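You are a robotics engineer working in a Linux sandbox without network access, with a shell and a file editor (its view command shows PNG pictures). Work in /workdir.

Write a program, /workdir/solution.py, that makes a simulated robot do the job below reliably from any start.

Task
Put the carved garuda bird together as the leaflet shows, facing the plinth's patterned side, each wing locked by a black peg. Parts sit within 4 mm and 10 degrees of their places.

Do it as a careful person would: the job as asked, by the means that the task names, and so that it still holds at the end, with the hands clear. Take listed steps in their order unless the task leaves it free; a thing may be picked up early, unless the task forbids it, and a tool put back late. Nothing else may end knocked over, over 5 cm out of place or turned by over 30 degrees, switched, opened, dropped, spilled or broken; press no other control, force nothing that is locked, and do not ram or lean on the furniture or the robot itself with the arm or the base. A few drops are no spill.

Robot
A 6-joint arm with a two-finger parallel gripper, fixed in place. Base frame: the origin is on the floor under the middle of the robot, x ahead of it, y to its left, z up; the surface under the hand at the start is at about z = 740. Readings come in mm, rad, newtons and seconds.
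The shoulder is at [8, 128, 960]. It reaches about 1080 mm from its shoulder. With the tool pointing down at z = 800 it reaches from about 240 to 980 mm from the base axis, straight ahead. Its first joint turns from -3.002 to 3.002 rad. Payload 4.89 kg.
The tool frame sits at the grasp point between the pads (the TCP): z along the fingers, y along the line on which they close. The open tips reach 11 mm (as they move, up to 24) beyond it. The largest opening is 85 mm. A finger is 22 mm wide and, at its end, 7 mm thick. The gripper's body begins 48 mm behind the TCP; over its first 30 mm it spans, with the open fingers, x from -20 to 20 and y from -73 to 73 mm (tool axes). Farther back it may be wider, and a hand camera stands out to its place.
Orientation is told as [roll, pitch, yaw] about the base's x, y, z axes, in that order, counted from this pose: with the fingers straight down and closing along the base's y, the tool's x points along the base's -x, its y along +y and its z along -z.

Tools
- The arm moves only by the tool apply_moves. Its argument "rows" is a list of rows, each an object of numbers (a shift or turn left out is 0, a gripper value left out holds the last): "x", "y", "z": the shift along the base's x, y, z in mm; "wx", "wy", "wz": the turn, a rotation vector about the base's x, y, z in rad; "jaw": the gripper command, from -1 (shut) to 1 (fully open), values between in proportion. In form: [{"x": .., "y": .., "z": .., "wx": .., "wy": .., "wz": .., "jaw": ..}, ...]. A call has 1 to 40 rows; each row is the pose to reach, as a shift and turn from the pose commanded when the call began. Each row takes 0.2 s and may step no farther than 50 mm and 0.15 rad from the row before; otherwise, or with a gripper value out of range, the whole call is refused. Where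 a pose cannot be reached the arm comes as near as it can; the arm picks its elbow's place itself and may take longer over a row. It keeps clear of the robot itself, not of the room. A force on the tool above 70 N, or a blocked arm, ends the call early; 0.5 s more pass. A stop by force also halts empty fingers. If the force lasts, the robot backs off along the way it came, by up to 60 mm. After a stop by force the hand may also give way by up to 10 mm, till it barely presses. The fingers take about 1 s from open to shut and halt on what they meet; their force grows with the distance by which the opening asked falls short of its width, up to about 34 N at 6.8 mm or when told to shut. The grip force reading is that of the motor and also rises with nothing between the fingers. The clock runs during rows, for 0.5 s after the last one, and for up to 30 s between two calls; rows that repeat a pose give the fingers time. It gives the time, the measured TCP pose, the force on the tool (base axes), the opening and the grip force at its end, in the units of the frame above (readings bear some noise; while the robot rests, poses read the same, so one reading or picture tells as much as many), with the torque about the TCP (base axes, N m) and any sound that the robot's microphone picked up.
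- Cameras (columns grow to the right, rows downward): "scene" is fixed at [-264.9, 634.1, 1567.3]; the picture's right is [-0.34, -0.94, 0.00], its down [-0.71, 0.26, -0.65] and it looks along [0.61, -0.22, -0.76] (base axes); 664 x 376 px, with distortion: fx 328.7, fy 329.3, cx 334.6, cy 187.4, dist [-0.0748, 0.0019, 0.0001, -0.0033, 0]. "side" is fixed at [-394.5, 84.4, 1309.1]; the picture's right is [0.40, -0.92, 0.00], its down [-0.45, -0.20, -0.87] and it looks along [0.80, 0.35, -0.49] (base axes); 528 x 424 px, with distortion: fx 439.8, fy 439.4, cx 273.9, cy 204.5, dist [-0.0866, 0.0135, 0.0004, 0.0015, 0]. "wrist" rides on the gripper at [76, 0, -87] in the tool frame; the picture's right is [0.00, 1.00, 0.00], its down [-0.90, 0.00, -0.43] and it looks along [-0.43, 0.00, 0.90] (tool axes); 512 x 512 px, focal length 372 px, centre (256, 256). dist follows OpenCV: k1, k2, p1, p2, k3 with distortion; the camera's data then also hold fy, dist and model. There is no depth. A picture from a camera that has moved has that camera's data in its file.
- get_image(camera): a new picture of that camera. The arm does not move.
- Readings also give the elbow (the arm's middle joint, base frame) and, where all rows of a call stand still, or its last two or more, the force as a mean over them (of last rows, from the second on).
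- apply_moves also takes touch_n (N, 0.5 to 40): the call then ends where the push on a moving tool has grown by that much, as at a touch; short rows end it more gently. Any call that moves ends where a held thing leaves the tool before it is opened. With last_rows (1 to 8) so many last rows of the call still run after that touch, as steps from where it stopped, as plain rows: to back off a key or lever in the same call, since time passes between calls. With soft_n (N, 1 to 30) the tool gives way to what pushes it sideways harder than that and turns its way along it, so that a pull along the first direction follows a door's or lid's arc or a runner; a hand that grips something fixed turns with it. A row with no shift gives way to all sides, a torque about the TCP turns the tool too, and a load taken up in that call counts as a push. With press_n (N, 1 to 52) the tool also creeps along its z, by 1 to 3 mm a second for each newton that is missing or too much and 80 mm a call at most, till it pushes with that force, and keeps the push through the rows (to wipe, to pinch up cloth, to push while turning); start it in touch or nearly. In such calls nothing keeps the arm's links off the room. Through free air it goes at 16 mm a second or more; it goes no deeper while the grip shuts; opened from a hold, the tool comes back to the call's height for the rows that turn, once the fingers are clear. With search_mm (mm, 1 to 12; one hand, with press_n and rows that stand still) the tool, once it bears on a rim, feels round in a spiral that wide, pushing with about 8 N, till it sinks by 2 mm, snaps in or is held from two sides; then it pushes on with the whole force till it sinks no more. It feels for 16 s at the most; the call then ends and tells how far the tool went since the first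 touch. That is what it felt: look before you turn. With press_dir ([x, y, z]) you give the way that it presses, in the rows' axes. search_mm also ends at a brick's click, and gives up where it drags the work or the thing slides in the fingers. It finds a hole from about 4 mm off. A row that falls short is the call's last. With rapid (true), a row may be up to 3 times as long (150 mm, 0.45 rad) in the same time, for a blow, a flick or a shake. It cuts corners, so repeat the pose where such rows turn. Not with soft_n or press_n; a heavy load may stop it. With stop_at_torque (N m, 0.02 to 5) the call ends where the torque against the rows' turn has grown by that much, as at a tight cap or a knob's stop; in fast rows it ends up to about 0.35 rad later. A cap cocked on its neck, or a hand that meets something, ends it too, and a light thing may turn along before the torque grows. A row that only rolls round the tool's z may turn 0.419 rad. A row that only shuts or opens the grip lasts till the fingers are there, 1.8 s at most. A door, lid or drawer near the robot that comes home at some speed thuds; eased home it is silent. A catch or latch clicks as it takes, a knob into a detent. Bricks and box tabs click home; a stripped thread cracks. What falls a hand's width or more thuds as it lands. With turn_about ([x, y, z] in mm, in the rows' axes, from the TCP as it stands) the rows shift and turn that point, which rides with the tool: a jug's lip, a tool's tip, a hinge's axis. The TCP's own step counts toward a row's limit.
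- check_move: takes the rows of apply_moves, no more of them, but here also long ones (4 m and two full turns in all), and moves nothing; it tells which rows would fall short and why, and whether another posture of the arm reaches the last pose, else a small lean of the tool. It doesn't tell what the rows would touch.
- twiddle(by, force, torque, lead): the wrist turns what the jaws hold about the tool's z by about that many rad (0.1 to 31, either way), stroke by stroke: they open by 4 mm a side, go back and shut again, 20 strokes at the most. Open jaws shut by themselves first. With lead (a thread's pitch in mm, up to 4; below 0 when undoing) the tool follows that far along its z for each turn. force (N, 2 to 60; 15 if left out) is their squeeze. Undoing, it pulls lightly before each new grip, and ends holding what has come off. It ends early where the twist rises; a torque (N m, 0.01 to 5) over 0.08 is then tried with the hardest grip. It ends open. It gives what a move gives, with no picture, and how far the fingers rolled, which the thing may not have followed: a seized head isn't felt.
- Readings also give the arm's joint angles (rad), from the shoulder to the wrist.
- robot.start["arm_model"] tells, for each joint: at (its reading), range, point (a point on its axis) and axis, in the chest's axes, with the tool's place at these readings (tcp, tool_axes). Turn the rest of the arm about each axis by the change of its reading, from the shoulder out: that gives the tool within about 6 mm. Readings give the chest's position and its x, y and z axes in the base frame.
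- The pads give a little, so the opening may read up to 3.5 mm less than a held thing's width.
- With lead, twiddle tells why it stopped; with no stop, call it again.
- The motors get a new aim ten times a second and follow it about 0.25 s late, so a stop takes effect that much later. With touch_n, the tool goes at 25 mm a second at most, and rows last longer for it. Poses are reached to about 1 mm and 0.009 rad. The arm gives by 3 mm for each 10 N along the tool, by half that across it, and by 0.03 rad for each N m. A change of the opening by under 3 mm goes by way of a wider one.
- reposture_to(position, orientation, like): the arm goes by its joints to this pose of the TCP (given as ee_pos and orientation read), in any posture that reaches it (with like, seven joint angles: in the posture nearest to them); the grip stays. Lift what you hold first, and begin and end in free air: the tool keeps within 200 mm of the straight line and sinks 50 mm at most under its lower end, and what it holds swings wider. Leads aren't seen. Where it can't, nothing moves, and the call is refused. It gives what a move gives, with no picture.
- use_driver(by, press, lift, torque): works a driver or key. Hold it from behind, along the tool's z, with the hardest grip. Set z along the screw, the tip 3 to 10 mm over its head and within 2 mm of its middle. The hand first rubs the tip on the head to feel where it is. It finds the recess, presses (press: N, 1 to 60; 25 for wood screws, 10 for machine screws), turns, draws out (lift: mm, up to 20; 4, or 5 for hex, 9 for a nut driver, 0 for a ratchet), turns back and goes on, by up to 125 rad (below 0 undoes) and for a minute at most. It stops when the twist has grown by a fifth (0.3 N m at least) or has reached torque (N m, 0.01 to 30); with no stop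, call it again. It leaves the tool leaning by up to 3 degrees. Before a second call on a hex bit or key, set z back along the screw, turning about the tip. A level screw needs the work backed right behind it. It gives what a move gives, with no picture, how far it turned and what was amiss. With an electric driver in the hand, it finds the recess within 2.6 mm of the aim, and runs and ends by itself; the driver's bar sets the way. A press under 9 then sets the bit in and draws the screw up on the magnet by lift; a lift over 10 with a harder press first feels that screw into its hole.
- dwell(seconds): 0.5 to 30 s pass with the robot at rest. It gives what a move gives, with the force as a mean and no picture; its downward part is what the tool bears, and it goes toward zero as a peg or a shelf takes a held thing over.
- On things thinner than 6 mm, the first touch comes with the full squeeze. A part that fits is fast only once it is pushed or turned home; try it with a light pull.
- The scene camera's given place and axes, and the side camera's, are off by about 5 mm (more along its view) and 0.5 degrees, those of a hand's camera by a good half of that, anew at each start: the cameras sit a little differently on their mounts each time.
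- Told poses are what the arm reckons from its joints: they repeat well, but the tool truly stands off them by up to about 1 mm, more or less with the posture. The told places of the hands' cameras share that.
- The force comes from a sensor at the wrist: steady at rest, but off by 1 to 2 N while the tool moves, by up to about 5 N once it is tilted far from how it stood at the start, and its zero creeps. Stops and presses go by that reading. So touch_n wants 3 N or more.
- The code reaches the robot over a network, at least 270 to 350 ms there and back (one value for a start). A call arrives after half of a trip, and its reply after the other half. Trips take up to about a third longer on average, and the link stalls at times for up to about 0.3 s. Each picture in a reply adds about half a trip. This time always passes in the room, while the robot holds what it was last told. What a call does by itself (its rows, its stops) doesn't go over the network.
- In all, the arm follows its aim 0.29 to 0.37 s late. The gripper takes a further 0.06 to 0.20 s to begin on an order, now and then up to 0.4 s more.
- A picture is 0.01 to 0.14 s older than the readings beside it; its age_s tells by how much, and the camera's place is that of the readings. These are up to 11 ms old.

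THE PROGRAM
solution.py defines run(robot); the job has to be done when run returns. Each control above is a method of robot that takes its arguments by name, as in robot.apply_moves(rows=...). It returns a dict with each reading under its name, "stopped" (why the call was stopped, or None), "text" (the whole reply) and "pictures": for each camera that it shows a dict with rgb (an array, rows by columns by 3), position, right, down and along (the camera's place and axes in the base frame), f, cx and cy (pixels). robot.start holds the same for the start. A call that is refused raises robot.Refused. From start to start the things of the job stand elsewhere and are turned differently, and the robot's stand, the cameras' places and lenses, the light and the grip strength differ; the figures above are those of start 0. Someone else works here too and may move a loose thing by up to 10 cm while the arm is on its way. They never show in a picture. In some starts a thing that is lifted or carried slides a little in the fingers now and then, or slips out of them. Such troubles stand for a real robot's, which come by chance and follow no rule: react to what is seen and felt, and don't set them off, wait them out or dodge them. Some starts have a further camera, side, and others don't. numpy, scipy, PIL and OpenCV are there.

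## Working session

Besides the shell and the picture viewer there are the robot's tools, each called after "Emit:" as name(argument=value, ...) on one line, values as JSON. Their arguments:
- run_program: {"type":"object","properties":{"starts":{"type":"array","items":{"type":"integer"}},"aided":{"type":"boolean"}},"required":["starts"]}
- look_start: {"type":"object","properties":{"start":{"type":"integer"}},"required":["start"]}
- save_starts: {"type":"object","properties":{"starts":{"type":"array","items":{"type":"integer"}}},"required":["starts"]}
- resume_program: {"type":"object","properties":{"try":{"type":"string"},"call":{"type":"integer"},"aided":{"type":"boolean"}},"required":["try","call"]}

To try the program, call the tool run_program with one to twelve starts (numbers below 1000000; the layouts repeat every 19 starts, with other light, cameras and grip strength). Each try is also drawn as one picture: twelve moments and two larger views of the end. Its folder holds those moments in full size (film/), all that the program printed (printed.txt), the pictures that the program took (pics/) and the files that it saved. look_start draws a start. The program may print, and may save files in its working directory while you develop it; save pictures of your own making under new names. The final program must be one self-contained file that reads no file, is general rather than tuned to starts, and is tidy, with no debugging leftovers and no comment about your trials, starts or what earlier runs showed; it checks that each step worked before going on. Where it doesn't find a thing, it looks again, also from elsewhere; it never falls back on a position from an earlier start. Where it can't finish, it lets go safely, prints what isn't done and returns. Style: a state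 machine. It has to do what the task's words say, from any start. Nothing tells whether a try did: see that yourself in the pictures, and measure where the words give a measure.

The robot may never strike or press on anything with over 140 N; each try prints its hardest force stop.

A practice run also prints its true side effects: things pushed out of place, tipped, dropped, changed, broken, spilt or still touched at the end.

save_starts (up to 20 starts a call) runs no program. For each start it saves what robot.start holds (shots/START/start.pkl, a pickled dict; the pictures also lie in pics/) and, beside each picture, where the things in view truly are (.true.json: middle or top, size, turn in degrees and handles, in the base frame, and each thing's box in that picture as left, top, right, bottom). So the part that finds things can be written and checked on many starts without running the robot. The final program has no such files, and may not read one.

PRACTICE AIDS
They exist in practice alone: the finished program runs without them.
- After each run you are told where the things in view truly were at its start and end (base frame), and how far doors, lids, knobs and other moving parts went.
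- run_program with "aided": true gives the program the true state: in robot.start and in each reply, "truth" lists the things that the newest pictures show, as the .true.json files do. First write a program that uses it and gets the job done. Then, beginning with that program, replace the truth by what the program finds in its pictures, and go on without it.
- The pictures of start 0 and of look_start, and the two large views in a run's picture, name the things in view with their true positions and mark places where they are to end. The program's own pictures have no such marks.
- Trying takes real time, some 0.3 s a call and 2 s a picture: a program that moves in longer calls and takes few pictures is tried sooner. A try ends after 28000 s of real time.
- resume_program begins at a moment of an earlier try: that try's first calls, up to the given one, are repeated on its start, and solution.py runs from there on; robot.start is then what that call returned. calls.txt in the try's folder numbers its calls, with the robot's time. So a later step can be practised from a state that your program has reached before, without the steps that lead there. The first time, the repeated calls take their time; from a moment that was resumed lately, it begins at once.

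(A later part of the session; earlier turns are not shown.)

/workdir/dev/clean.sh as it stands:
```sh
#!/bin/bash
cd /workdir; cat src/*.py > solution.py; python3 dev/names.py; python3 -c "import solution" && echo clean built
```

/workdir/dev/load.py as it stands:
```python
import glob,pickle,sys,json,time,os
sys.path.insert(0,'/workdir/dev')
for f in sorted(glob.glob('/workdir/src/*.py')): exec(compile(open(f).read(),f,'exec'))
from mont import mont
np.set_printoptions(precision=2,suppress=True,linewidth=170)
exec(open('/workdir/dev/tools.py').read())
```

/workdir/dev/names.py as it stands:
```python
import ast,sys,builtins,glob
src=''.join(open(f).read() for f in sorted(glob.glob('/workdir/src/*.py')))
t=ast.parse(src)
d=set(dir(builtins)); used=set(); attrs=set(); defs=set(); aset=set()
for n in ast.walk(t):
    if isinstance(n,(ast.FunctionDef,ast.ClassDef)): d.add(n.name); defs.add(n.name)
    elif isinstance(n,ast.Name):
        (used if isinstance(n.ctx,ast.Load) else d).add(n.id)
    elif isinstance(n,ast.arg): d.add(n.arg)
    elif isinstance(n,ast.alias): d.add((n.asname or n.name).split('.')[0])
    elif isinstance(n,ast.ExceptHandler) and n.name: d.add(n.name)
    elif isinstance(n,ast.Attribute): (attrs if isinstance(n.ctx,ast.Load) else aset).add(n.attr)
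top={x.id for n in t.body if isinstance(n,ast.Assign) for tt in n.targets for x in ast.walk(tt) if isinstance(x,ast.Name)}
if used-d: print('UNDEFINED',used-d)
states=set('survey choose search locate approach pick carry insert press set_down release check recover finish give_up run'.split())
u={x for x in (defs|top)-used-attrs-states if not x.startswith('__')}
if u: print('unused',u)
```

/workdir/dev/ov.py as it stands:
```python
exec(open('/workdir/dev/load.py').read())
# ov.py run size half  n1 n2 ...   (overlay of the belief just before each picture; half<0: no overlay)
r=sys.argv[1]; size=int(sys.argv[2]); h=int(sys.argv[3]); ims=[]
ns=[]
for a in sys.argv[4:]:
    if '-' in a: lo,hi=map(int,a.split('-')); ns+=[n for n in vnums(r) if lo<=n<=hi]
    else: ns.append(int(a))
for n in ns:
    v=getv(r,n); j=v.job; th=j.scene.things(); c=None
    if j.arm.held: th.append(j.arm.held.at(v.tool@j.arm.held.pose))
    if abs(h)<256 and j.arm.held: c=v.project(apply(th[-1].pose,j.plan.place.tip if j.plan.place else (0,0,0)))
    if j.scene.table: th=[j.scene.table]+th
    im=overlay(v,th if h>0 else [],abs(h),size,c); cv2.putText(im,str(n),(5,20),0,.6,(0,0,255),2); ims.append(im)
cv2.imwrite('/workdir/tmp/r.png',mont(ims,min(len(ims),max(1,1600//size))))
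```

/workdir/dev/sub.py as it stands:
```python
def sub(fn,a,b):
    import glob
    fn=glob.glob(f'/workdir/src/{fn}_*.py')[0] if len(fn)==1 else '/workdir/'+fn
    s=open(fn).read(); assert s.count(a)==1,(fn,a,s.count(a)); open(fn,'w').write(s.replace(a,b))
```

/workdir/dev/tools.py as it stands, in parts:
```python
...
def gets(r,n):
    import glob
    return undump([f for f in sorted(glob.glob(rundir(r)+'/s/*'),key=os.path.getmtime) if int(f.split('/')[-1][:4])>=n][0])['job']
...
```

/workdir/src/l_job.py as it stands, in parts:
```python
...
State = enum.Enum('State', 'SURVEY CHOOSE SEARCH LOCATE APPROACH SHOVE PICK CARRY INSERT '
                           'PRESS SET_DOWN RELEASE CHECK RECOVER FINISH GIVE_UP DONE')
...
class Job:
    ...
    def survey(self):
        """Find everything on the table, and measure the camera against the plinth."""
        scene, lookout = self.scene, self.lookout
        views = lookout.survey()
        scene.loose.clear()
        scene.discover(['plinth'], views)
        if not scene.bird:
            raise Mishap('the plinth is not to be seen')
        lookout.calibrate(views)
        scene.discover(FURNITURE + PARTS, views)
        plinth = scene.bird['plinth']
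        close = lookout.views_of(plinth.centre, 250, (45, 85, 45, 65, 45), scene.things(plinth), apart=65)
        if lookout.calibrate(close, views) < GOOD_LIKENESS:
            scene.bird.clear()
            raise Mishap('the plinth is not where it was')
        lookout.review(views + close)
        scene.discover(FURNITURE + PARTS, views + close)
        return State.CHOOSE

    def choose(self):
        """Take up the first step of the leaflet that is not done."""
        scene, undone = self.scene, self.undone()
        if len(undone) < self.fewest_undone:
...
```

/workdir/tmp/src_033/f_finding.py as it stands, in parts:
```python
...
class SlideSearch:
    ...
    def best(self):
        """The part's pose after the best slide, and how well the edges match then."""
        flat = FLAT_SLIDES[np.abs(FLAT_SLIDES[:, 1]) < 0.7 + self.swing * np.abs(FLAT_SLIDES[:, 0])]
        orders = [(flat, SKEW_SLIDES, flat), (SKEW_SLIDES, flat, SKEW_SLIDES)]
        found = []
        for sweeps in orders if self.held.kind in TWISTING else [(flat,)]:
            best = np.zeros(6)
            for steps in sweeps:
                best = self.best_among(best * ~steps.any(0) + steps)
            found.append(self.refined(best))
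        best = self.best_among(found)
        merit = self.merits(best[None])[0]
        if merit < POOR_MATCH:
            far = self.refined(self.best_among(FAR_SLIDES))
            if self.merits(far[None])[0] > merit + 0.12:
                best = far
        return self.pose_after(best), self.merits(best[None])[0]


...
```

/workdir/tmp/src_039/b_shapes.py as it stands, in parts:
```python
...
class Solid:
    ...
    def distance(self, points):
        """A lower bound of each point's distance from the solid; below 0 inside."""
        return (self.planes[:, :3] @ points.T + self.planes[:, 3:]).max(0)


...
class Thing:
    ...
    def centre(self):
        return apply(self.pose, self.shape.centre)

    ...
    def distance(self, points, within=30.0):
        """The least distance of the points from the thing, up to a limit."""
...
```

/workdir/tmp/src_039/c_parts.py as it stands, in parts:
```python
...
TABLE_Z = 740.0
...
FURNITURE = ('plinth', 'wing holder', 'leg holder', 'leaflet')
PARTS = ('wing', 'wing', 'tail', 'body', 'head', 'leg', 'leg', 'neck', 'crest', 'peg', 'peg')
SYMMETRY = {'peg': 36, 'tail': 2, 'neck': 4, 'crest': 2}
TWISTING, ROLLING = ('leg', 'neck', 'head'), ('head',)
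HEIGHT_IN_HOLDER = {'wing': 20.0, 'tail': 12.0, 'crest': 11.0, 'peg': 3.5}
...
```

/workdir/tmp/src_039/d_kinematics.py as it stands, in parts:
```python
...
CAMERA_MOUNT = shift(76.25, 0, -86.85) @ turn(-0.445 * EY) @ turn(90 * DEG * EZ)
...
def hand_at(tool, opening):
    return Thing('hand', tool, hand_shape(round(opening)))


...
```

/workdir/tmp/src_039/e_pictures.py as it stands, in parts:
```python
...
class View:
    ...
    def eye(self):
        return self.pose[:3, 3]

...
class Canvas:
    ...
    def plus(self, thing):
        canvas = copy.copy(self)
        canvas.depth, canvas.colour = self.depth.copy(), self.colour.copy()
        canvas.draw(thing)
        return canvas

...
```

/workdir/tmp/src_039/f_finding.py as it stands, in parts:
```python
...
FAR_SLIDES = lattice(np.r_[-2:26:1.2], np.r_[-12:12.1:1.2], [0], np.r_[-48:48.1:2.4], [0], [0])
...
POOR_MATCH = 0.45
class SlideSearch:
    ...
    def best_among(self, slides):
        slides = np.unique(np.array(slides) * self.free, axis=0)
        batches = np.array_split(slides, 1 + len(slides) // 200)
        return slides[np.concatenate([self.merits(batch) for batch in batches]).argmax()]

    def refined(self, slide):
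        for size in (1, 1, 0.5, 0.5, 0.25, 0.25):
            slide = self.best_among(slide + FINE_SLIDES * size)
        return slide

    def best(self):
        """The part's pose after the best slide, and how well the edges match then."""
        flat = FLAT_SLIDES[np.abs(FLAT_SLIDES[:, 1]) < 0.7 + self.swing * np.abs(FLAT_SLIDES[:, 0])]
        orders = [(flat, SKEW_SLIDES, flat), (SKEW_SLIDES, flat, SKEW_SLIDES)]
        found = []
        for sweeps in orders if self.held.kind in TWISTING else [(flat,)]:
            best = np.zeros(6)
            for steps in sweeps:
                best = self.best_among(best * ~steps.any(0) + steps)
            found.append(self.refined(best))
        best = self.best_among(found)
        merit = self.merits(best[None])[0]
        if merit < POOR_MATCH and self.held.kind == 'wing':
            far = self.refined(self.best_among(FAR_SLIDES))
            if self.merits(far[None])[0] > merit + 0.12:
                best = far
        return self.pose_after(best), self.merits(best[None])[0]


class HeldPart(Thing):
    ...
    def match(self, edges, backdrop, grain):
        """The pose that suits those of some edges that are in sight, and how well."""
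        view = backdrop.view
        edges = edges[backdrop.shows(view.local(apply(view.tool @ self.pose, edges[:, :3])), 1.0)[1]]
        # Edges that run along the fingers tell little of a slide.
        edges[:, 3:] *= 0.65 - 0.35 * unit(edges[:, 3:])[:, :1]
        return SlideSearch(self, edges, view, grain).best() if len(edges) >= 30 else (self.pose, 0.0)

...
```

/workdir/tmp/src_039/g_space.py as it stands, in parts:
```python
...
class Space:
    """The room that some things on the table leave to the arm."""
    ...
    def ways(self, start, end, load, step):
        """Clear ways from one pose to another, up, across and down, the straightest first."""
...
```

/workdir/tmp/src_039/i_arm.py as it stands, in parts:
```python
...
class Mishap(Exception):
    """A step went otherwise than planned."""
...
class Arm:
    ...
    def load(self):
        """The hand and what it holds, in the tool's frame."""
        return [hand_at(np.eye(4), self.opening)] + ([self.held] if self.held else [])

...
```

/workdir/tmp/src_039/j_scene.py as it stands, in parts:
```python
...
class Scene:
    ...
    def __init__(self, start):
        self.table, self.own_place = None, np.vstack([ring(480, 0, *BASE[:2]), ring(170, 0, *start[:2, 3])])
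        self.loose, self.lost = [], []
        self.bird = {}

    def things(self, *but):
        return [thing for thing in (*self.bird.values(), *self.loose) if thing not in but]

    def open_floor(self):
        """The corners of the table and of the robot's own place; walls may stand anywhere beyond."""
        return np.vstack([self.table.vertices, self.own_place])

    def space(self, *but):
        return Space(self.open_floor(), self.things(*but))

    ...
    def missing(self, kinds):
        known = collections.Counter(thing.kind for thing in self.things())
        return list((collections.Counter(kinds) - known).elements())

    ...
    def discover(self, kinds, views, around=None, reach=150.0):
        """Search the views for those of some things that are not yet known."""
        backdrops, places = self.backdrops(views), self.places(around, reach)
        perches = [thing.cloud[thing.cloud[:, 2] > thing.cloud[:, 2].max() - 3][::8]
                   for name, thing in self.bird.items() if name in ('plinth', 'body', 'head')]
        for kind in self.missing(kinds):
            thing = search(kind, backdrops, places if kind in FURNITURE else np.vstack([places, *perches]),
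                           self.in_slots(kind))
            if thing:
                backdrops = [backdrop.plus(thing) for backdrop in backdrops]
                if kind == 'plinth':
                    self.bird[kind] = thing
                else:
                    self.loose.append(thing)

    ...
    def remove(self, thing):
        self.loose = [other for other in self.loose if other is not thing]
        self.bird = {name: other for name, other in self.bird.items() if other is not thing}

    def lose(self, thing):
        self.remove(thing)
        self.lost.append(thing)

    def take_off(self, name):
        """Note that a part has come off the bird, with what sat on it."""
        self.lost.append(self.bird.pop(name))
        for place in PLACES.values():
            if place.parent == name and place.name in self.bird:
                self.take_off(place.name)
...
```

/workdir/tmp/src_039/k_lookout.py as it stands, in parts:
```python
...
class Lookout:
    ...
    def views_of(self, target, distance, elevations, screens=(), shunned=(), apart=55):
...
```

View /workdir/tmp/r.png

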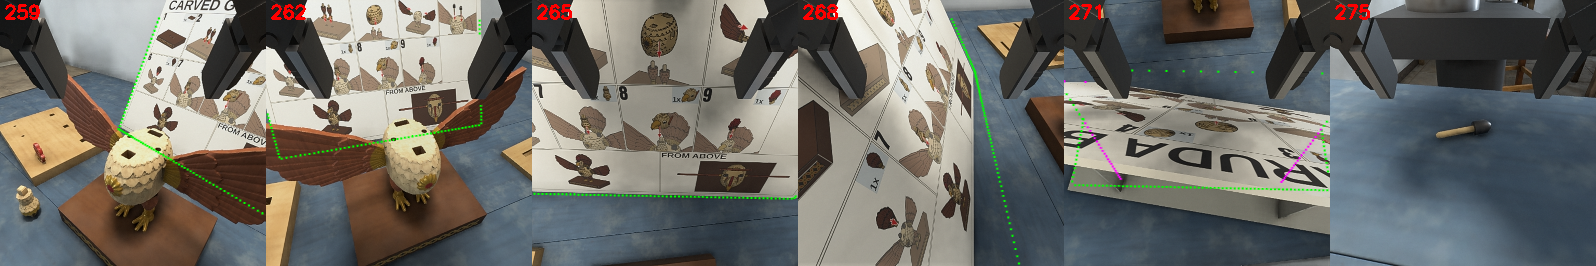

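```bash
cd /workdir && W=150 dev/lg 040_start74 345 360 "move"; W=150 dev/lg 040_start74 413 430 "move"; rm -f tmp/r.png; python3 dev/ov.py 040_start74 400 200 348 352 356 414
```

```text
 #346 move 12 [ 22.6 4.3 -39.1] j9.0 t6 -> [226.8, 386.9, 790.0] F[-0.5, 0.0, 0.0] w44.3 
 #347 move 1 [0. 0. 0.] j-1.0 tNone -> [226.7, 386.7, 790.0] F[-0.4, 0.5, 0.1] w20.1 
 #349 move 6 [ 0. 0. 25.] j9.0 tNone -> [227.2, 386.6, 815.3] F[-0.5, 0.7, 0.2] w8.1 
 #351 move 17 [140. 39.4 133.4] j9.0 tNone -> [367.5, 426.4, 950.0] F[-3.3, -3.3, 3.4] w8.1 
 #353 move 6 [ 0. 0. 25.] j9.0 tNone -> [367.1, 425.8, 973.3] F[-1.8, -1.8, 0.5] w8.1 
 #355 move 17 [-133.4 -38.2 -149.2] j9.0 tNone -> [234.1, 388.0, 823.9] F[-0.4, 0.4, -0.1] w8.1 
 #357 move 5 [14.2 2.9 2.3] j9.0 t6 -> [248.0, 391.2, 827.0] F[0.1, 0.9, -0.1] w8.1 
 #358 move 17 [ 0. 0. -20.] j9.0 t3 -> [248.3, 391.5, 806.2] F[-0.1, 0.7, -0.7] w8.1 
 #359 move 1 [0. 0. 0.] j0.0 tNone -> [248.3, 391.5, 806.3] F[-0.1, 0.7, -0.1] w44.0 
 #360 move 9 [ 7.8 1.6 44.3] j9.0 tNone -> [255.9, 391.9, 850.7] F[-0.1, 1.3, -0.4] w44.0 
 #413 move 23 [ 22. -23.2 -18.5] j9.0 tNone -> [-45.9, 600.7, 794.6] F[-2.2, -2.3, 0.0] w44.3 
 #415 move 12 [-22.9 29.5 -26. ] j9.0 t6 -> [-67.6, 628.3, 770.8] F[-1.9, -2.6, 0.5] w44.3 row 12: TOUCH
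 #416 move 6 [ 15.2 -19.3 17.2] j9.0 t15 -> [-52.2, 609.1, 787.5] F[-2.1, -2.3, -0.1] w44.3 
 #418 move 19 [-29.4 13. 24. ] j9.0 tNone -> [-81.1, 622.2, 810.8] F[-1.7, -1.0, 0.3] w44.3 
 #419 move 1 [0. 0. 0.] j1.0 tNone -> [-81.2, 622.5, 811.1] F[-1.4, -1.3, 0.1] w84.9 
 #422 move 10 [ 1. 24.9 5.9] j9.0 tNone -> [-80.0, 647.2, 817.5] F[-0.7, 0.8, -0.3] w84.9 
 #425 move 12 [21. 13.5 -5.4] j9.0 tNone -> [-59.1, 661.0, 811.8] F[0.0, 1.8, -1.0] w84.9 
 #428 move 1 [0. 0. 0.] j0.0 tNone -> [-59.0, 661.0, 811.9] F[0.4, 1.1, -1.6] w45.0 
 #429 move 37 [ 13.2 -60.9 -15.2] j9.0 tNone -> [-46.4, 599.6, 796.6] F[-2.0, -2.3, 0.5] w45.0 
```

View /workdir/tmp/r.png

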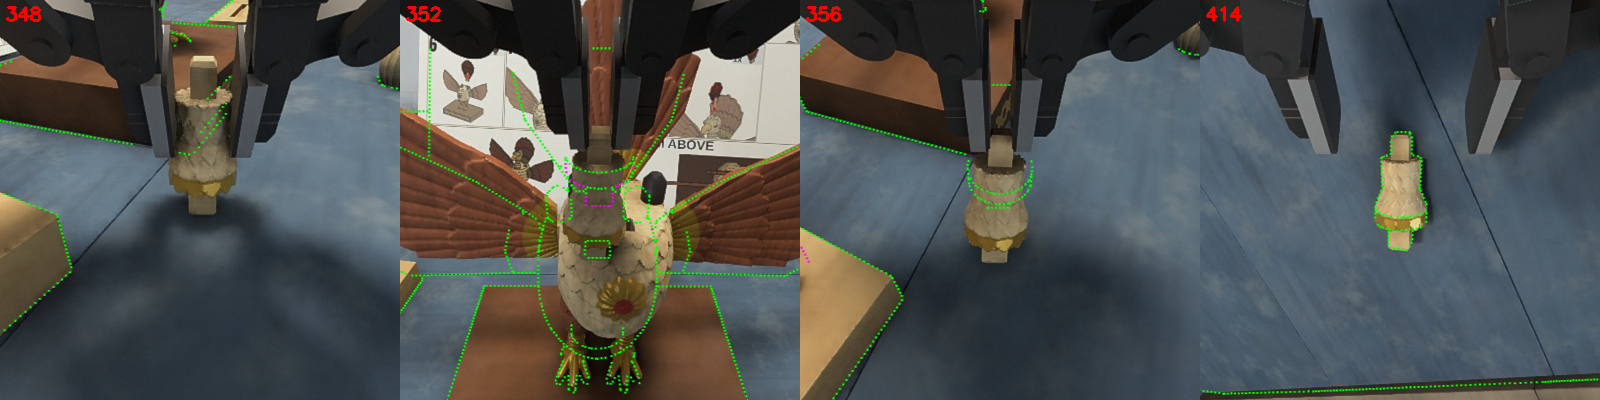

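```bash
cd /workdir && python3 - <<'E'
exec(open('dev/sub.py').read())
sub('f','''        if merit < POOR_MATCH and self.held.kind == 'wing':
            far = self.refined(self.best_among(FAR_SLIDES))
''','''        if merit < POOR_MATCH:
            # Thin parts show too few edges to tell a wide swing from a chance match.
            widest = 10 if self.held.kind in THIN else 90
            far = self.refined(self.best_among(FAR_SLIDES[np.abs(FAR_SLIDES[:, 3]) < widest]))
''')
sub('c','''TWISTING, ROLLING = ('leg', 'neck', 'head'), ('head',)''','''TWISTING, ROLLING, THIN = ('leg', 'neck', 'head'), ('head',), ('peg', 'tail', 'crest')''')
sub('j','''        self.loose, self.lost = [], []
        self.bird = {}
''','''        self.loose, self.lost = [], []
        self.bird, self.shunned = {}, {}
''')
sub('j','''        return Space(self.open_floor(), self.things(*but))''','''        return Space(self.open_floor(), [*self.things(*but), *self.shunned.values()])''')
sub('j','''            if thing:
                backdrops = [backdrop.plus(thing) for backdrop in backdrops]
''','''            if thing:
                backdrops = [backdrop.plus(thing) for backdrop in backdrops]
                if kind != 'leaflet':
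                    self.shunned.pop(kind, None)
''')
sub('j','''    def lose(self, thing):
        self.remove(thing)
        self.lost.append(thing)
''','''    def lose(self, thing):
        """Note that a thing is not seen where it was.

        The arm shuns that place till the thing is found; the leaflet's, which is hard to see, for good.
        """
        self.remove(thing)
        self.lost.append(thing)
        self.shunned.setdefault(thing.kind, thing)
''')
sub('l','''        scene.discover(FURNITURE + PARTS, views + close)
        return State.CHOOSE
''','''        scene.discover(FURNITURE + PARTS, views + close)
        if scene.missing(FURNITURE) and self.setbacks < 2:
            scene.bird.clear()
            raise Mishap('not all of the large things are to be seen')
        return State.CHOOSE
''')
E
python3 dev/mk24.py; ls holds | grep -E "040_start74.*neck|038_start50.*tail"; time dev/t24
```

```text
038_start50_327_tail.pkl
040_start74_352_neck.pkl
040_start74_437_neck.pkl
028_start0_306_wing 4°1.0m48
028_start1_434_peg 0°1.6m71 3°1.1m70 T1°1.5m81
028_start1_674_crest 0°1.8m85 0°2.9m82 T0°2.1m146 1°2.0m81 T0°2.2m137
028_start3_161_wing 0°2.7m84 0°2.8m86 T0°2.3m103 T0°2.9m86
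028_start3_195_wing 5°4.2m94 5°4.1m96 T5°4.4m124 T1°4.6m104
031_start39_474_crest 7°1.0m51 0°0.9m49 T0°0.3m63
031_start46_266_wing 1°2.5m99 1°2.1m90 T1°2.0m91 T1°3.0m92
031_start46_301_wing 1°2.4m102 1°2.7m104 T1°2.5m129 T1°2.6m97
032_start51_170_wing 2°2.4m90 2°2.1m91 T2°2.7m103 T2°2.4m64
032_start52_141_body 0°2.9m132 0°2.5m132 T0°2.2m158
032_start52_175_wing 0°2.5m96 1°2.9m97 T1°2.3m102 T0°2.3m67
032_start52_211_wing 2°3.3m88 2°3.2m91 T2°3.7m108 T2°2.6m54
032_start55_209_wing 2°3.8m101 1°4.1m102 T1°3.6m115 T1°4.0m79
032_start55_393_peg 1°1.2m73 2°0.9m68 T5°3.1m60 4°3.4m57 T13°3.7m48 12°3.1m64 T13°3.5m67
032_start56_171_wing 2°3.1m63 1°1.7m80 T1°2.1m113 T1°1.7m112
032_start63_209_wing 2°3.6m90 2°2.8m93 T2°2.6m124 T2°2.9m99
038_start1026_215_wing 0°2.8m106 0°3.1m104 T0°2.4m102 T0°2.7m56
038_start57_305_peg 3°0.7m49 3°0.8m53 T3°0.9m99
040_start74_181_wing 0°1.5m111 0°1.8m112 T1°2.2m130 T1°2.7m101
040_start93_172_wing 3°4.2m110 3°3.9m111 T3°4.5m142 T3°4.2m127
040_start93_226_wing 3°2.8m100 3°2.4m103 T3°2.3m127 2°3.2m103 T2°2.5m131 2°3.2m104 T3°2.1m128
('body', False) 95 [0.22 1.38 1.35] good merits [0.93 1.14 1.18 1.33]
('crest', False) 74 [0.56 1.09 0.68] good merits [0.45 0.49 0.55 0.68]
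('peg', False) 171 [0.92 1.05 0.8 ] good merits [0.35 0.49 0.62 0.82]
('tail', False) 74 [0.27 1.05 0.55] good merits [0.33 0.36 0.4  0.55]
('wing', False) 188 [0.6  1.78 1.02] good merits [0.56 0.73 0.91 1.03]
028_start10_94_leg 2°3.4m81 2°2.8m81 T2°3.6m135 2°3.6m81 T2°3.5m137 3°3.7m81 T2°3.5m115
028_start13_546_neck 2°3.1m66 2°2.9m66 T2°4.2m71 1°3.2m50 T5°5.1m71 6°4.1m46 T7°4.6m117
028_start13_615_neck 1°3.2m71 1°3.7m72 T0°3.5m120 0°4.4m72 T0°4.3m122 0°3.5m71 T2°4.5m115
028_start3_460_neck 0°1.6m74 1°1.5m71 T3°1.7m89 3°1.1m72 T4°1.7m114 3°1.0m71 T2°1.2m118
032_start51_408_neck 4°2.2m50 6°3.1m50 T7°3.3m107 7°3.2m49 T7°2.7m102 6°2.5m50 T7°2.5m107
032_start54_95_leg 0°10.0m68 1°9.5m65 T0°9.6m115
('head', False) 75 [0.52 0.99 0.9 ] good merits [0.66 0.7  0.81 0.9 ]
('leg', False) 193 [0.28 1.11 1.  ] good merits [0.33 0.73 0.83 1.01]
('neck', False) 88 [0.82 1.38 0.96] good merits [0.51 0.59 0.72 1.09]
real	5m26.164s
user	9m8.490s
sys	0m1.320s
```

```bash
cd /workdir && python3 - <<'E'
exec(open('dev/sub.py').read())
sub('l','''        if scene.missing(FURNITURE) and self.setbacks < 2:
''','''        if not scene.missing(FURNITURE):
            scene.shunned.clear()
        elif self.setbacks < 2:
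''')
E
cat > dev/t37.py <<'E'
exec(open('/workdir/dev/load.py').read())
# a leaflet that is wrongly counted as gone must still be kept clear of
j=gets('040_start74',225); s=j.scene; s.shunned={}; L=[t for t in s.loose if t.kind=='leaflet'][0]; s.lose(L)
least=[]
def travel(end,space,opening=None):
    for way in space.ways(j.arm.aim,end,[hand_at(np.eye(4),85)],45):
        least.append(min(hand_at(t,85).distance(L.cloud,99) for t in way)); j.arm.aim=end; return True
    return False
class V: pass
def look(): v=V(); v.pose=j.arm.aim@CAMERA_MOUNT; return v
j.arm.travel=travel; j.arm.look=look
th=s.lost.pop(); print(len(j.lookout.views_of(np.r_[th.centre[:2],TABLE_Z+10],330,(70,50,50),apart=80)),np.round(least))
E
python3 dev/t37.py; dev/clean.sh; cp -r src tmp/src_041; rm -rf runs/038_* runs/040_start93 runs/039_start{68,69,70,71,72,73,75,76,77,78}
```

```text
3 [39. 27. 40.]
unused {'shove'}
clean built
```

Emit:
run_program(starts=[80,81,82,83,84,85,86,87,88,89,90,91])

```text
start 80: the program ran to its end; ended at 966 s after 507 calls; force stops 0; side effects: none; picture: runs/041_start80/film.png
truly, at the start (base frame, mm): bird plinth middle [370.0, 517.0, 754.0], turned -9.0 degrees; carved bird body middle [287.0, 373.0, 768.0], turned 66.0 degrees; bird leg middle [-17.0, 601.0, 780.0], turned 170.0 degrees; carved wing middle [637.0, 501.0, 793.0], turned -179.0 degrees; black locking peg middle [-85.0, 650.0, 746.0], turned -109.0 degrees; bird leg middle [32.0, 372.0, 780.0], turned -16.0 degrees; carved wing middle [738.0, 408.0, 793.0], turned 1.0 degrees; black locking peg middle [-18.0, 439.0, 746.0], turned -76.0 degrees; fan-shaped tail middle [589.0, 400.0, 807.0], turned 1.0 degrees; bird neck middle [178.0, 359.0, 768.0], turned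 -53.0 degrees; beaked bird head middle [396.0, 324.0, 756.0], turned 63.0 degrees; red crest middle [185.0, 453.0, 773.0], turned -27.0 degrees
truly, at the end (base frame, mm): bird plinth middle [374.0, 517.0, 754.0], turned -9.0 degrees; carved bird body middle [376.0, 524.0, 846.0], turned -10.0 degrees; bird leg middle [389.0, 514.0, 791.0], turned -9.0 degrees; carved wing middle [449.0, 514.0, 885.0], turned -11.0 degrees; black locking peg middle [395.0, 524.0, 865.0], turned -136.0 degrees; bird leg middle [360.0, 519.0, 791.0], turned -9.0 degrees; carved wing middle [305.0, 540.0, 885.0], turned 170.0 degrees; black locking peg middle [358.0, 531.0, 865.0], turned 89.0 degrees; fan-shaped tail middle [380.0, 549.0, 915.0], turned -10.0 degrees; bird neck middle [373.0, 504.0, 889.0], turned -97.0 degrees; beaked bird head middle [371.0, 495.0, 922.0], turned -9.0 degrees; red crest middle [373.0, 505.0, 949.0], turned 81.0 degrees; bird leaflet middle [365.0, 714.0, 873.0], turned -23.0 degrees; leg holder middle [137.0, 525.0, 751.0], turned -27.0 degrees; wing holder middle [678.0, 452.0, 753.0], turned 1.0 degrees
LOCATE: the head is not where it was
The bird is put together.

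start 81: the program ran to its end; ended at 914 s after 461 calls; force stops 0; side effects: none; picture: runs/041_start81/film.png
truly, at the start (base frame, mm): bird plinth middle [405.0, 482.0, 754.0], turned -9.0 degrees; carved bird body middle [315.0, 354.0, 768.0], turned -119.0 degrees; bird leg middle [47.0, 404.0, 780.0], turned -88.0 degrees; carved wing middle [658.0, 470.0, 793.0], turned -165.0 degrees; black locking peg middle [99.0, 716.0, 746.0], turned 36.0 degrees; bird leg middle [85.0, 346.0, 780.0], turned 135.0 degrees; carved wing middle [778.0, 405.0, 793.0], turned 15.0 degrees; black locking peg middle [247.0, 595.0, 746.0], turned -85.0 degrees; fan-shaped tail middle [636.0, 360.0, 807.0], turned 15.0 degrees; bird neck middle [430.0, 316.0, 768.0], turned -127.0 degrees; beaked bird head middle [546.0, 288.0, 756.0], turned -130.0 degrees; red crest middle [224.0, 424.0, 773.0], turned -23.0 degrees; wing holder middle [709.0, 432.0, 753.0], turned 15.0 degrees; bird leaflet middle [451.0, 739.0, 873.0], turned -5.0 degrees; leg holder middle [172.0, 493.0, 751.0], turned -23.0 degrees
truly, at the end (base frame, mm): bird plinth middle [405.0, 482.0, 754.0], turned -9.0 degrees; carved bird body middle [407.0, 489.0, 846.0], turned -10.0 degrees; bird leg middle [391.0, 484.0, 791.0], turned -9.0 degrees; carved wing middle [480.0, 481.0, 885.0], turned -10.0 degrees; black locking peg middle [390.0, 496.0, 865.0], turned 91.0 degrees; bird leg middle [421.0, 479.0, 791.0], turned -10.0 degrees; carved wing middle [336.0, 505.0, 885.0], turned 170.0 degrees; black locking peg middle [426.0, 490.0, 865.0], turned -111.0 degrees; fan-shaped tail middle [411.0, 515.0, 915.0], turned -9.0 degrees; bird neck middle [404.0, 470.0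, 889.0], turned -100.0 degrees; beaked bird head middle [403.0, 461.0, 922.0], turned -9.0 degrees; red crest middle [405.0, 470.0, 949.0], turned 82.0 degrees; leg holder middle [172.0, 493.0, 751.0], turned -23.0 degrees; bird leaflet middle [451.0, 739.0, 873.0], turned -5.0 degrees; wing holder middle [709.0, 432.0, 753.0], turned 15.0 degrees
The bird is put together.

start 82: the program ran to its end; ended at 853 s after 449 calls; force stops 0; side effects: none; picture: runs/041_start82/film.png
truly, at the start (base frame, mm): bird plinth middle [512.0, 517.0, 754.0], turned -9.0 degrees; carved bird body middle [384.0, 359.0, 768.0], turned 83.0 degrees; bird leg middle [100.0, 687.0, 780.0], turned -158.0 degrees; carved wing middle [780.0, 508.0, 793.0], turned 155.0 degrees; black locking peg middle [182.0, 778.0, 746.0], turned -115.0 degrees; bird leg middle [131.0, 447.0, 780.0], turned -145.0 degrees; carved wing middle [830.0, 380.0, 793.0], turned -25.0 degrees; black locking peg middle [241.0, 526.0, 767.0], turned 3.0 degrees; fan-shaped tail middle [692.0, 438.0, 807.0], turned -25.0 degrees; bird neck middle [362.0, 460.0, 768.0], turned 16.0 degrees; beaked bird head middle [595.0, 339.0, 756.0], turned 143.0 degrees; red crest middle [340.0, 531.0, 773.0], turned 3.0 degrees; leg holder middle [263.0, 569.0, 751.0], turned 3.0 degrees
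truly, at the end (base frame, mm): bird plinth middle [511.0, 517.0, 754.0], turned -9.0 degrees; carved bird body middle [513.0, 524.0, 846.0], turned -9.0 degrees; bird leg middle [497.0, 519.0, 791.0], turned -9.0 degrees; carved wing middle [441.0, 540.0, 885.0], turned 171.0 degrees; black locking peg middle [495.0, 531.0, 865.0], turned 104.0 degrees; bird leg middle [527.0, 514.0, 791.0], turned -9.0 degrees; carved wing middle [585.0, 516.0, 885.0], turned -9.0 degrees; black locking peg middle [531.0, 525.0, 865.0], turned -99.0 degrees; fan-shaped tail middle [517.0, 550.0, 915.0], turned 171.0 degrees; bird neck middle [509.0, 504.0, 889.0], turned 84.0 degrees; beaked bird head middle [508.0, 495.0, 922.0], turned -10.0 degrees; red crest middle [510.0, 505.0, 949.0], turned 81.0 degrees; leg holder middle [263.0, 569.0, 751.0], turned 3.0 degrees; bird leaflet middle [543.0, 789.0, 873.0], turned -7.0 degrees; wing holder middle [795.0, 446.0, 753.0], turned -25.0 degrees
The bird is put together.

start 83: the program ran to its end; ended at 986 s after 515 calls; force stops 0; side effects: none; picture: runs/041_start83/film.png
truly, at the start (base frame, mm): bird plinth middle [370.0, 517.0, 754.0], turned -9.0 degrees; carved bird body middle [249.0, 398.0, 768.0], turned 58.0 degrees; bird leg middle [-52.0, 445.0, 780.0], turned 22.0 degrees; carved wing middle [583.0, 496.0, 793.0], turned -171.0 degrees; black locking peg middle [-45.0, 722.0, 746.0], turned -106.0 degrees; bird leg middle [9.0, 683.0, 780.0], turned -134.0 degrees; carved wing middle [696.0, 419.0, 793.0], turned 9.0 degrees; black locking peg middle [-44.0, 523.0, 746.0], turned 76.0 degrees; fan-shaped tail middle [549.0, 390.0, 807.0], turned 9.0 degrees; bird neck middle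 [160.0, 358.0, 768.0], turned -92.0 degrees; beaked bird head middle [465.0, 323.0, 756.0], turned 12.0 degrees; red crest middle [199.0, 515.0, 773.0], turned 2.0 degrees; leg holder middle [122.0, 554.0, 751.0], turned 2.0 degrees; bird leaflet middle [410.0, 769.0, 873.0], turned -6.0 degrees
truly, at the end (base frame, mm): bird plinth middle [370.0, 517.0, 754.0], turned -9.0 degrees; carved bird body middle [371.0, 524.0, 846.0], turned -10.0 degrees; bird leg middle [385.0, 514.0, 791.0], turned -10.0 degrees; carved wing middle [444.0, 515.0, 885.0], turned -10.0 degrees; black locking peg middle [390.0, 524.0, 865.0], turned 101.0 degrees; bird leg middle [355.0, 519.0, 791.0], turned -10.0 degrees; carved wing middle [300.0, 541.0, 885.0], turned 170.0 degrees; black locking peg middle [354.0, 531.0, 865.0], turned 47.0 degrees; fan-shaped tail middle [376.0, 549.0, 915.0], turned -10.0 degrees; bird neck middle [368.0, 504.0, 889.0], turned -7.0 degrees; beaked bird head middle [366.0, 495.0, 922.0], turned -9.0 degrees; red crest middle [367.0, 504.0, 949.0], turned 81.0 degrees; bird leaflet middle [410.0, 769.0, 873.0], turned -6.0 degrees; leg holder middle [122.0, 554.0, 751.0], turned 2.0 degrees; wing holder middle [630.0, 454.0, 753.0], turned 9.0 degrees
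CARRY: the neck slipped out of the fingers
The bird is put together.

start 84: the program ran to its end; ended at 835 s after 434 calls; force stops 0; side effects: none; picture: runs/041_start84/film.png
truly, at the start (base frame, mm): bird plinth middle [432.0, 392.0, 754.0], turned 8.0 degrees; carved bird body middle [312.0, 229.0, 768.0], turned 164.0 degrees; bird leg middle [404.0, 194.0, 780.0], turned 109.0 degrees; carved wing middle [715.0, 355.0, 793.0], turned 179.0 degrees; black locking peg middle [310.0, 488.0, 746.0], turned -130.0 degrees; bird leg middle [7.0, 337.0, 780.0], turned -46.0 degrees; carved wing middle [812.0, 258.0, 793.0], turned -1.0 degrees; black locking peg middle [152.0, 377.0, 767.0], turned -9.0 degrees; fan-shaped tail middle [662.0, 256.0, 807.0], turned -1.0 degrees; bird neck middle [240.0, 305.0, 768.0], turned 142.0 degrees; beaked bird head middle [578.0, 205.0, 756.0], turned -79.0 degrees; red crest middle [251.0, 361.0, 773.0], turned -9.0 degrees; leg holder middle [184.0, 415.0, 751.0], turned -9.0 degrees; bird leaflet middle [486.0, 621.0, 873.0], turned -15.0 degrees
truly, at the end (base frame, mm): bird plinth middle [432.0, 392.0, 754.0], turned 8.0 degrees; carved bird body middle [431.0, 399.0, 846.0], turned 8.0 degrees; bird leg middle [447.0, 394.0, 791.0], turned 8.0 degrees; carved wing middle [503.0, 413.0, 885.0], turned 7.0 degrees; black locking peg middle [449.0, 406.0, 865.0], turned -47.0 degrees; bird leg middle [417.0, 390.0, 791.0], turned 8.0 degrees; carved wing middle [358.0, 393.0, 885.0], turned -172.0 degrees; black locking peg middle [412.0, 401.0, 865.0], turned -28.0 degrees; fan-shaped tail middle [428.0, 425.0, 915.0], turned 8.0 degrees; bird neck middle [434.0, 379.0, 889.0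], turned -82.0 degrees; beaked bird head middle [436.0, 370.0, 922.0], turned 8.0 degrees; red crest middle [435.0, 379.0, 949.0], turned 98.0 degrees; bird leaflet middle [486.0, 621.0, 873.0], turned -15.0 degrees; leg holder middle [184.0, 415.0, 751.0], turned -9.0 degrees; wing holder middle [753.0, 304.0, 753.0], turned -1.0 degrees
The bird is put together.

start 85: the program ran to its end; ended at 798 s after 431 calls; force stops 0; side effects: none; picture: runs/041_start85/film.png
truly, at the start (base frame, mm): bird plinth middle [547.0, 411.0, 754.0], turned -9.0 degrees; carved bird body middle [402.0, 282.0, 768.0], turned -60.0 degrees; bird leg middle [124.0, 325.0, 780.0], turned -82.0 degrees; carved wing middle [820.0, 405.0, 793.0], turned 163.0 degrees; black locking peg middle [113.0, 492.0, 746.0], turned 34.0 degrees; bird leg middle [177.0, 290.0, 780.0], turned -30.0 degrees; carved wing middle [887.0, 285.0, 793.0], turned -17.0 degrees; black locking peg middle [166.0, 367.0, 746.0], turned 61.0 degrees; fan-shaped tail middle [742.0, 324.0, 807.0], turned -17.0 degrees; bird neck middle [588.0, 203.0, 768.0], turned 32.0 degrees; beaked bird head middle [635.0, 276.0, 756.0], turned 82.0 degrees; red crest middle [360.0, 445.0, 773.0], turned 9.0 degrees
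truly, at the end (base frame, mm): bird plinth middle [547.0, 411.0, 754.0], turned -9.0 degrees; carved bird body middle [548.0, 418.0, 846.0], turned -9.0 degrees; bird leg middle [532.0, 414.0, 791.0], turned -9.0 degrees; carved wing middle [476.0, 432.0, 885.0], turned 173.0 degrees; black locking peg middle [531.0, 426.0, 865.0], turned 83.0 degrees; bird leg middle [562.0, 409.0, 791.0], turned -9.0 degrees; carved wing middle [621.0, 411.0, 885.0], turned -9.0 degrees; black locking peg middle [567.0, 420.0, 865.0], turned 110.0 degrees; fan-shaped tail middle [553.0, 444.0, 915.0], turned -9.0 degrees; bird neck middle [546.0, 399.0, 889.0], turned 81.0 degrees; beaked bird head middle [544.0, 389.0, 922.0], turned -9.0 degrees; red crest middle [546.0, 399.0, 949.0], turned 80.0 degrees; bird leaflet middle [569.0, 662.0, 873.0], turned -16.0 degrees; leg holder middle [280.0, 475.0, 751.0], turned 9.0 degrees; wing holder middle [843.0, 345.0, 753.0], turned -17.0 degrees
The bird is put together.

start 86: the program ran to its end; ended at 882 s after 462 calls; force stops 0; side effects: none; picture: runs/041_start86/film.png
truly, at the start (base frame, mm): bird plinth middle [623.0, -45.0, 754.0], turned -50.0 degrees; carved bird body middle [414.0, -43.0, 768.0], turned -115.0 degrees; bird leg middle [554.0, 279.0, 780.0], turned 76.0 degrees; carved wing middle [847.0, -225.0, 793.0], turned 134.0 degrees; black locking peg middle [379.0, 202.0, 768.0], turned 49.0 degrees; bird leg middle [329.0, 332.0, 780.0], turned -37.0 degrees; carved wing middle [848.0, -362.0, 793.0], turned -46.0 degrees; black locking peg middle [344.0, 78.0, 746.0], turned 29.0 degrees; fan-shaped tail middle [740.0, -259.0, 807.0], turned -46.0 degrees; bird neck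 middle [303.0, 208.0, 768.0], turned 48.0 degrees; beaked bird head middle [485.0, -146.0, 756.0], turned 5.0 degrees; red crest middle [521.0, 77.0, 773.0], turned -46.0 degrees; leg holder middle [499.0, 161.0, 751.0], turned -46.0 degrees; bird leaflet middle [850.0, 114.0, 873.0], turned -54.0 degrees
truly, at the end (base frame, mm): bird plinth middle [623.0, -45.0, 754.0], turned -50.0 degrees; carved bird body middle [628.0, -40.0, 846.0], turned -50.0 degrees; bird leg middle [613.0, -33.0, 791.0], turned -50.0 degrees; carved wing middle [679.0, -94.0, 885.0], turned -50.0 degrees; black locking peg middle [644.0, -52.0, 865.0], turned 75.0 degrees; bird leg middle [633.0, -56.0, 791.0], turned -50.0 degrees; carved wing middle [584.0, 18.0, 885.0], turned 130.0 degrees; black locking peg middle [620.0, -23.0, 865.0], turned 29.0 degrees; fan-shaped tail middle [648.0, -24.0, 915.0], turned -49.0 degrees; bird neck middle [613.0, -53.0, 889.0], turned 130.0 degrees; beaked bird head middle [606.0, -59.0, 922.0], turned -49.0 degrees; red crest middle [613.0, -52.0, 949.0], turned 40.0 degrees; bird leaflet middle [850.0, 114.0, 873.0], turned -54.0 degrees; leg holder middle [499.0, 161.0, 751.0], turned -46.0 degrees; wing holder middle [839.0, -288.0, 753.0], turned -46.0 degrees
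The bird is put together.

start 87: the program ran to its end; ended at 830 s after 433 calls; force stops 0; side effects: none; picture: runs/041_start87/film.png
truly, at the start (base frame, mm): bird plinth middle [492.0, 356.0, 754.0], turned 132.0 degrees; carved bird body middle [351.0, 292.0, 768.0], turned 80.0 degrees; bird leg middle [227.0, 652.0, 780.0], turned 162.0 degrees; carved wing middle [806.0, 471.0, 793.0], turned 170.0 degrees; black locking peg middle [277.0, 402.0, 746.0], turned -90.0 degrees; bird leg middle [250.0, 340.0, 780.0], turned -135.0 degrees; carved wing middle [887.0, 360.0, 793.0], turned -10.0 degrees; black locking peg middle [191.0, 407.0, 746.0], turned -100.0 degrees; fan-shaped tail middle [739.0, 381.0, 807.0], turned -10.0 degrees; bird neck middle [420.0, 481.0, 768.0], turned -87.0 degrees; beaked bird head middle [646.0, 311.0, 756.0], turned 122.0 degrees; red crest middle [294.0, 487.0, 773.0], turned 2.0 degrees
truly, at the end (base frame, mm): bird plinth middle [492.0, 356.0, 754.0], turned 132.0 degrees; carved bird body middle [487.0, 351.0, 846.0], turned 133.0 degrees; bird leg middle [482.0, 367.0, 791.0], turned 133.0 degrees; carved wing middle [434.0, 402.0, 885.0], turned 133.0 degrees; black locking peg middle [497.0, 335.0, 865.0], turned -146.0 degrees; bird leg middle [502.0, 345.0, 791.0], turned 132.0 degrees; carved wing middle [534.0, 295.0, 885.0], turned -47.0 degrees; black locking peg middle [471.0, 362.0, 865.0], turned 56.0 degrees; fan-shaped tail middle [468.0, 333.0, 915.0], turned -47.0 degrees; bird neck middle [502.0, 365.0, 889.0], turned -137.0 degrees; beaked bird head middle [508.0, 372.0, 922.0], turned 133.0 degrees; red crest middle [501.0, 366.0, 949.0], turned 43.0 degrees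; bird leaflet middle [555.0, 699.0, 873.0], turned -10.0 degrees; wing holder middle [836.0, 415.0, 753.0], turned -10.0 degrees; leg holder middle [217.0, 527.0, 751.0], turned 2.0 degrees
The bird is put together.

start 88: the program ran to its end; ended at 1056 s after 542 calls; force stops 0; side effects: none; picture: runs/041_start88/film.png
truly, at the start (base frame, mm): bird plinth middle [512.0, 376.0, 754.0], turned -9.0 degrees; carved bird body middle [442.0, 223.0, 768.0], turned -139.0 degrees; bird leg middle [159.0, 620.0, 780.0], turned 28.0 degrees; carved wing middle [816.0, 390.0, 793.0], turned 154.0 degrees; black locking peg middle [100.0, 372.0, 746.0], turned 32.0 degrees; bird leg middle [381.0, 297.0, 780.0], turned -81.0 degrees; carved wing middle [864.0, 262.0, 793.0], turned -26.0 degrees; black locking peg middle [64.0, 552.0, 746.0], turned 80.0 degrees; fan-shaped tail middle [727.0, 322.0, 807.0], turned -26.0 degrees; bird neck middle [256.0, 615.0, 768.0], turned -28.0 degrees; beaked bird head middle [739.0, 185.0, 756.0], turned 47.0 degrees; red crest middle [338.0, 376.0, 773.0], turned -7.0 degrees; leg holder middle [269.0, 427.0, 751.0], turned -7.0 degrees
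truly, at the end (base frame, mm): bird plinth middle [511.0, 375.0, 754.0], turned -9.0 degrees; carved bird body middle [512.0, 382.0, 846.0], turned -9.0 degrees; bird leg middle [496.0, 378.0, 791.0], turned -10.0 degrees; carved wing middle [441.0, 398.0, 885.0], turned 171.0 degrees; bird leg middle [526.0, 373.0, 791.0], turned -9.0 degrees; carved wing middle [585.0, 375.0, 885.0], turned -9.0 degrees; black locking peg middle [495.0, 389.0, 865.0], turned 91.0 degrees; fan-shaped tail middle [516.0, 408.0, 915.0], turned 170.0 degrees; bird neck middle [509.0, 363.0, 889.0], turned -10.0 degrees; beaked bird head middle [507.0, 353.0, 922.0], turned -9.0 degrees; red crest middle [509.0, 363.0, 949.0], turned 81.0 degrees; bird leaflet middle [570.0, 634.0, 873.0], turned -14.0 degrees; leg holder middle [269.0, 427.0, 751.0], turned -7.0 degrees
INSERT: the left wing does not go in
The bird is put together.

start 89: the program ran to its end; ended at 936 s after 473 calls; force stops 0; side effects: none; picture: runs/041_start89/film.png
truly, at the start (base frame, mm): bird plinth middle [405.0, 552.0, 754.0], turned -9.0 degrees; carved bird body middle [330.0, 398.0, 768.0], turned 136.0 degrees; bird leg middle [35.0, 419.0, 780.0], turned 116.0 degrees; carved wing middle [646.0, 514.0, 793.0], turned -179.0 degrees; black locking peg middle [-63.0, 756.0, 746.0], turned -93.0 degrees; bird leg middle [-25.0, 598.0, 780.0], turned 136.0 degrees; carved wing middle [747.0, 421.0, 793.0], turned 1.0 degrees; black locking peg middle [12.0, 497.0, 746.0], turned -100.0 degrees; fan-shaped tail middle [598.0, 413.0, 807.0], turned 1.0 degrees; bird neck middle [171.0, 446.0, 751.0], turned 174.0 degrees; beaked bird head middle [502.0, 371.0, 756.0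], turned -173.0 degrees; red crest middle [232.0, 544.0, 773.0], turned -13.0 degrees; wing holder middle [687.0, 465.0, 753.0], turned 1.0 degrees
truly, at the end (base frame, mm): bird plinth middle [405.0, 552.0, 754.0], turned -9.0 degrees; carved bird body middle [406.0, 560.0, 846.0], turned -9.0 degrees; bird leg middle [420.0, 550.0, 791.0], turned -10.0 degrees; carved wing middle [479.0, 553.0, 885.0], turned -8.0 degrees; black locking peg middle [425.0, 561.0, 865.0], turned -171.0 degrees; bird leg middle [390.0, 555.0, 791.0], turned -9.0 degrees; carved wing middle [335.0, 575.0, 885.0], turned 170.0 degrees; black locking peg middle [389.0, 567.0, 865.0], turned 47.0 degrees; fan-shaped tail middle [411.0, 586.0, 915.0], turned -9.0 degrees; bird neck middle [403.0, 540.0, 889.0], turned -9.0 degrees; beaked bird head middle [403.0, 531.0, 922.0], turned -9.0 degrees; red crest middle [404.0, 540.0, 949.0], turned 81.0 degrees; leg holder middle [168.0, 603.0, 751.0], turned -13.0 degrees; bird leaflet middle [419.0, 825.0, 873.0], turned -12.0 degrees; wing holder middle [687.0, 465.0, 753.0], turned 1.0 degrees
LOCATE: the peg is not where it was
The bird is put together.

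start 90: the program ran to its end; ended at 936 s after 467 calls; force stops 0; side effects: none; picture: runs/041_start90/film.png
truly, at the start (base frame, mm): bird plinth middle [577.0, 54.0, 754.0], turned -54.0 degrees; carved bird body middle [404.0, 8.0, 768.0], turned -11.0 degrees; bird leg middle [331.0, 94.0, 780.0], turned 172.0 degrees; carved wing middle [828.0, -120.0, 793.0], turned 118.0 degrees; black locking peg middle [247.0, 363.0, 746.0], turned 135.0 degrees; bird leg middle [453.0, 421.0, 780.0], turned 84.0 degrees; carved wing middle [791.0, -252.0, 793.0], turned -62.0 degrees; black locking peg middle [560.0, 370.0, 746.0], turned -133.0 degrees; fan-shaped tail middle [716.0, -122.0, 807.0], turned -62.0 degrees; bird neck middle [246.0, 183.0, 768.0], turned 65.0 degrees; beaked bird head middle [541.0, -113.0, 756.0], turned -150.0 degrees; red crest middle [462.0, 130.0, 773.0], turned -47.0 degrees; leg holder middle [442.0, 214.0, 751.0], turned -47.0 degrees; bird leaflet middle [796.0, 211.0, 873.0], turned -56.0 degrees
truly, at the end (base frame, mm): bird plinth middle [577.0, 54.0, 754.0], turned -54.0 degrees; carved bird body middle [583.0, 58.0, 846.0], turned -54.0 degrees; bird leg middle [568.0, 66.0, 791.0], turned -53.0 degrees; carved wing middle [629.0, 1.0, 885.0], turned -54.0 degrees; black locking peg middle [576.0, 75.0, 865.0], turned 16.0 degrees; bird leg middle [586.0, 41.0, 791.0], turned -55.0 degrees; carved wing middle [544.0, 120.0, 885.0], turned 126.0 degrees; black locking peg middle [597.0, 45.0, 865.0], turned 47.0 degrees; fan-shaped tail middle [604.0, 73.0, 915.0], turned -54.0 degrees; bird neck middle [567.0, 47.0, 889.0], turned 126.0 degrees; beaked bird head middle [559.0, 40.0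, 922.0], turned -54.0 degrees; red crest middle [567.0, 46.0, 949.0], turned 36.0 degrees; leg holder middle [442.0, 214.0, 751.0], turned -47.0 degrees; bird leaflet middle [796.0, 211.0, 873.0], turned -56.0 degrees
PICK: the body has been moved
LOCATE: the body is not where it was
The bird is put together.

start 91: the program ran to its end; ended at 953 s after 480 calls; force stops 0; side effects: none; picture: runs/041_start91/film.png
truly, at the start (base frame, mm): bird plinth middle [480.0, 423.0, 754.0], turned -31.0 degrees; carved bird body middle [410.0, 283.0, 768.0], turned 34.0 degrees; bird leg middle [313.0, 309.0, 780.0], turned 137.0 degrees; carved wing middle [749.0, 365.0, 793.0], turned -177.0 degrees; black locking peg middle [258.0, 562.0, 746.0], turned 30.0 degrees; bird leg middle [30.0, 395.0, 780.0], turned -81.0 degrees; carved wing middle [852.0, 275.0, 793.0], turned 3.0 degrees; black locking peg middle [227.0, 628.0, 746.0], turned 153.0 degrees; fan-shaped tail middle [703.0, 262.0, 807.0], turned 3.0 degrees; bird neck middle [294.0, 593.0, 768.0], turned -143.0 degrees; beaked bird head middle [588.0, 225.0, 756.0], turned -173.0 degrees; red crest middle [274.0, 402.0, 773.0], turned -10.0 degrees; wing holder middle [791.0, 317.0, 753.0], turned 3.0 degrees
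truly, at the end (base frame, mm): bird plinth middle [480.0, 423.0, 754.0], turned -31.0 degrees; carved bird body middle [484.0, 429.0, 846.0], turned -30.0 degrees; bird leg middle [493.0, 415.0, 791.0], turned -31.0 degrees; carved wing middle [549.0, 396.0, 885.0], turned -30.0 degrees; black locking peg middle [502.0, 424.0, 865.0], turned -121.0 degrees; bird leg middle [467.0, 431.0, 791.0], turned -31.0 degrees; carved wing middle [423.0, 470.0, 885.0], turned 149.0 degrees; black locking peg middle [470.0, 442.0, 865.0], turned 86.0 degrees; fan-shaped tail middle [497.0, 452.0, 915.0], turned -30.0 degrees; bird neck middle [474.0, 412.0, 889.0], turned -120.0 degrees; beaked bird head middle [470.0, 403.0, 922.0], turned -30.0 degrees; red crest middle [474.0, 412.0, 949.0], turned 60.0 degrees; bird leaflet middle [543.0, 653.0, 873.0], turned -16.0 degrees; leg holder middle [208.0, 457.0, 751.0], turned -10.0 degrees
The bird is put together.
```

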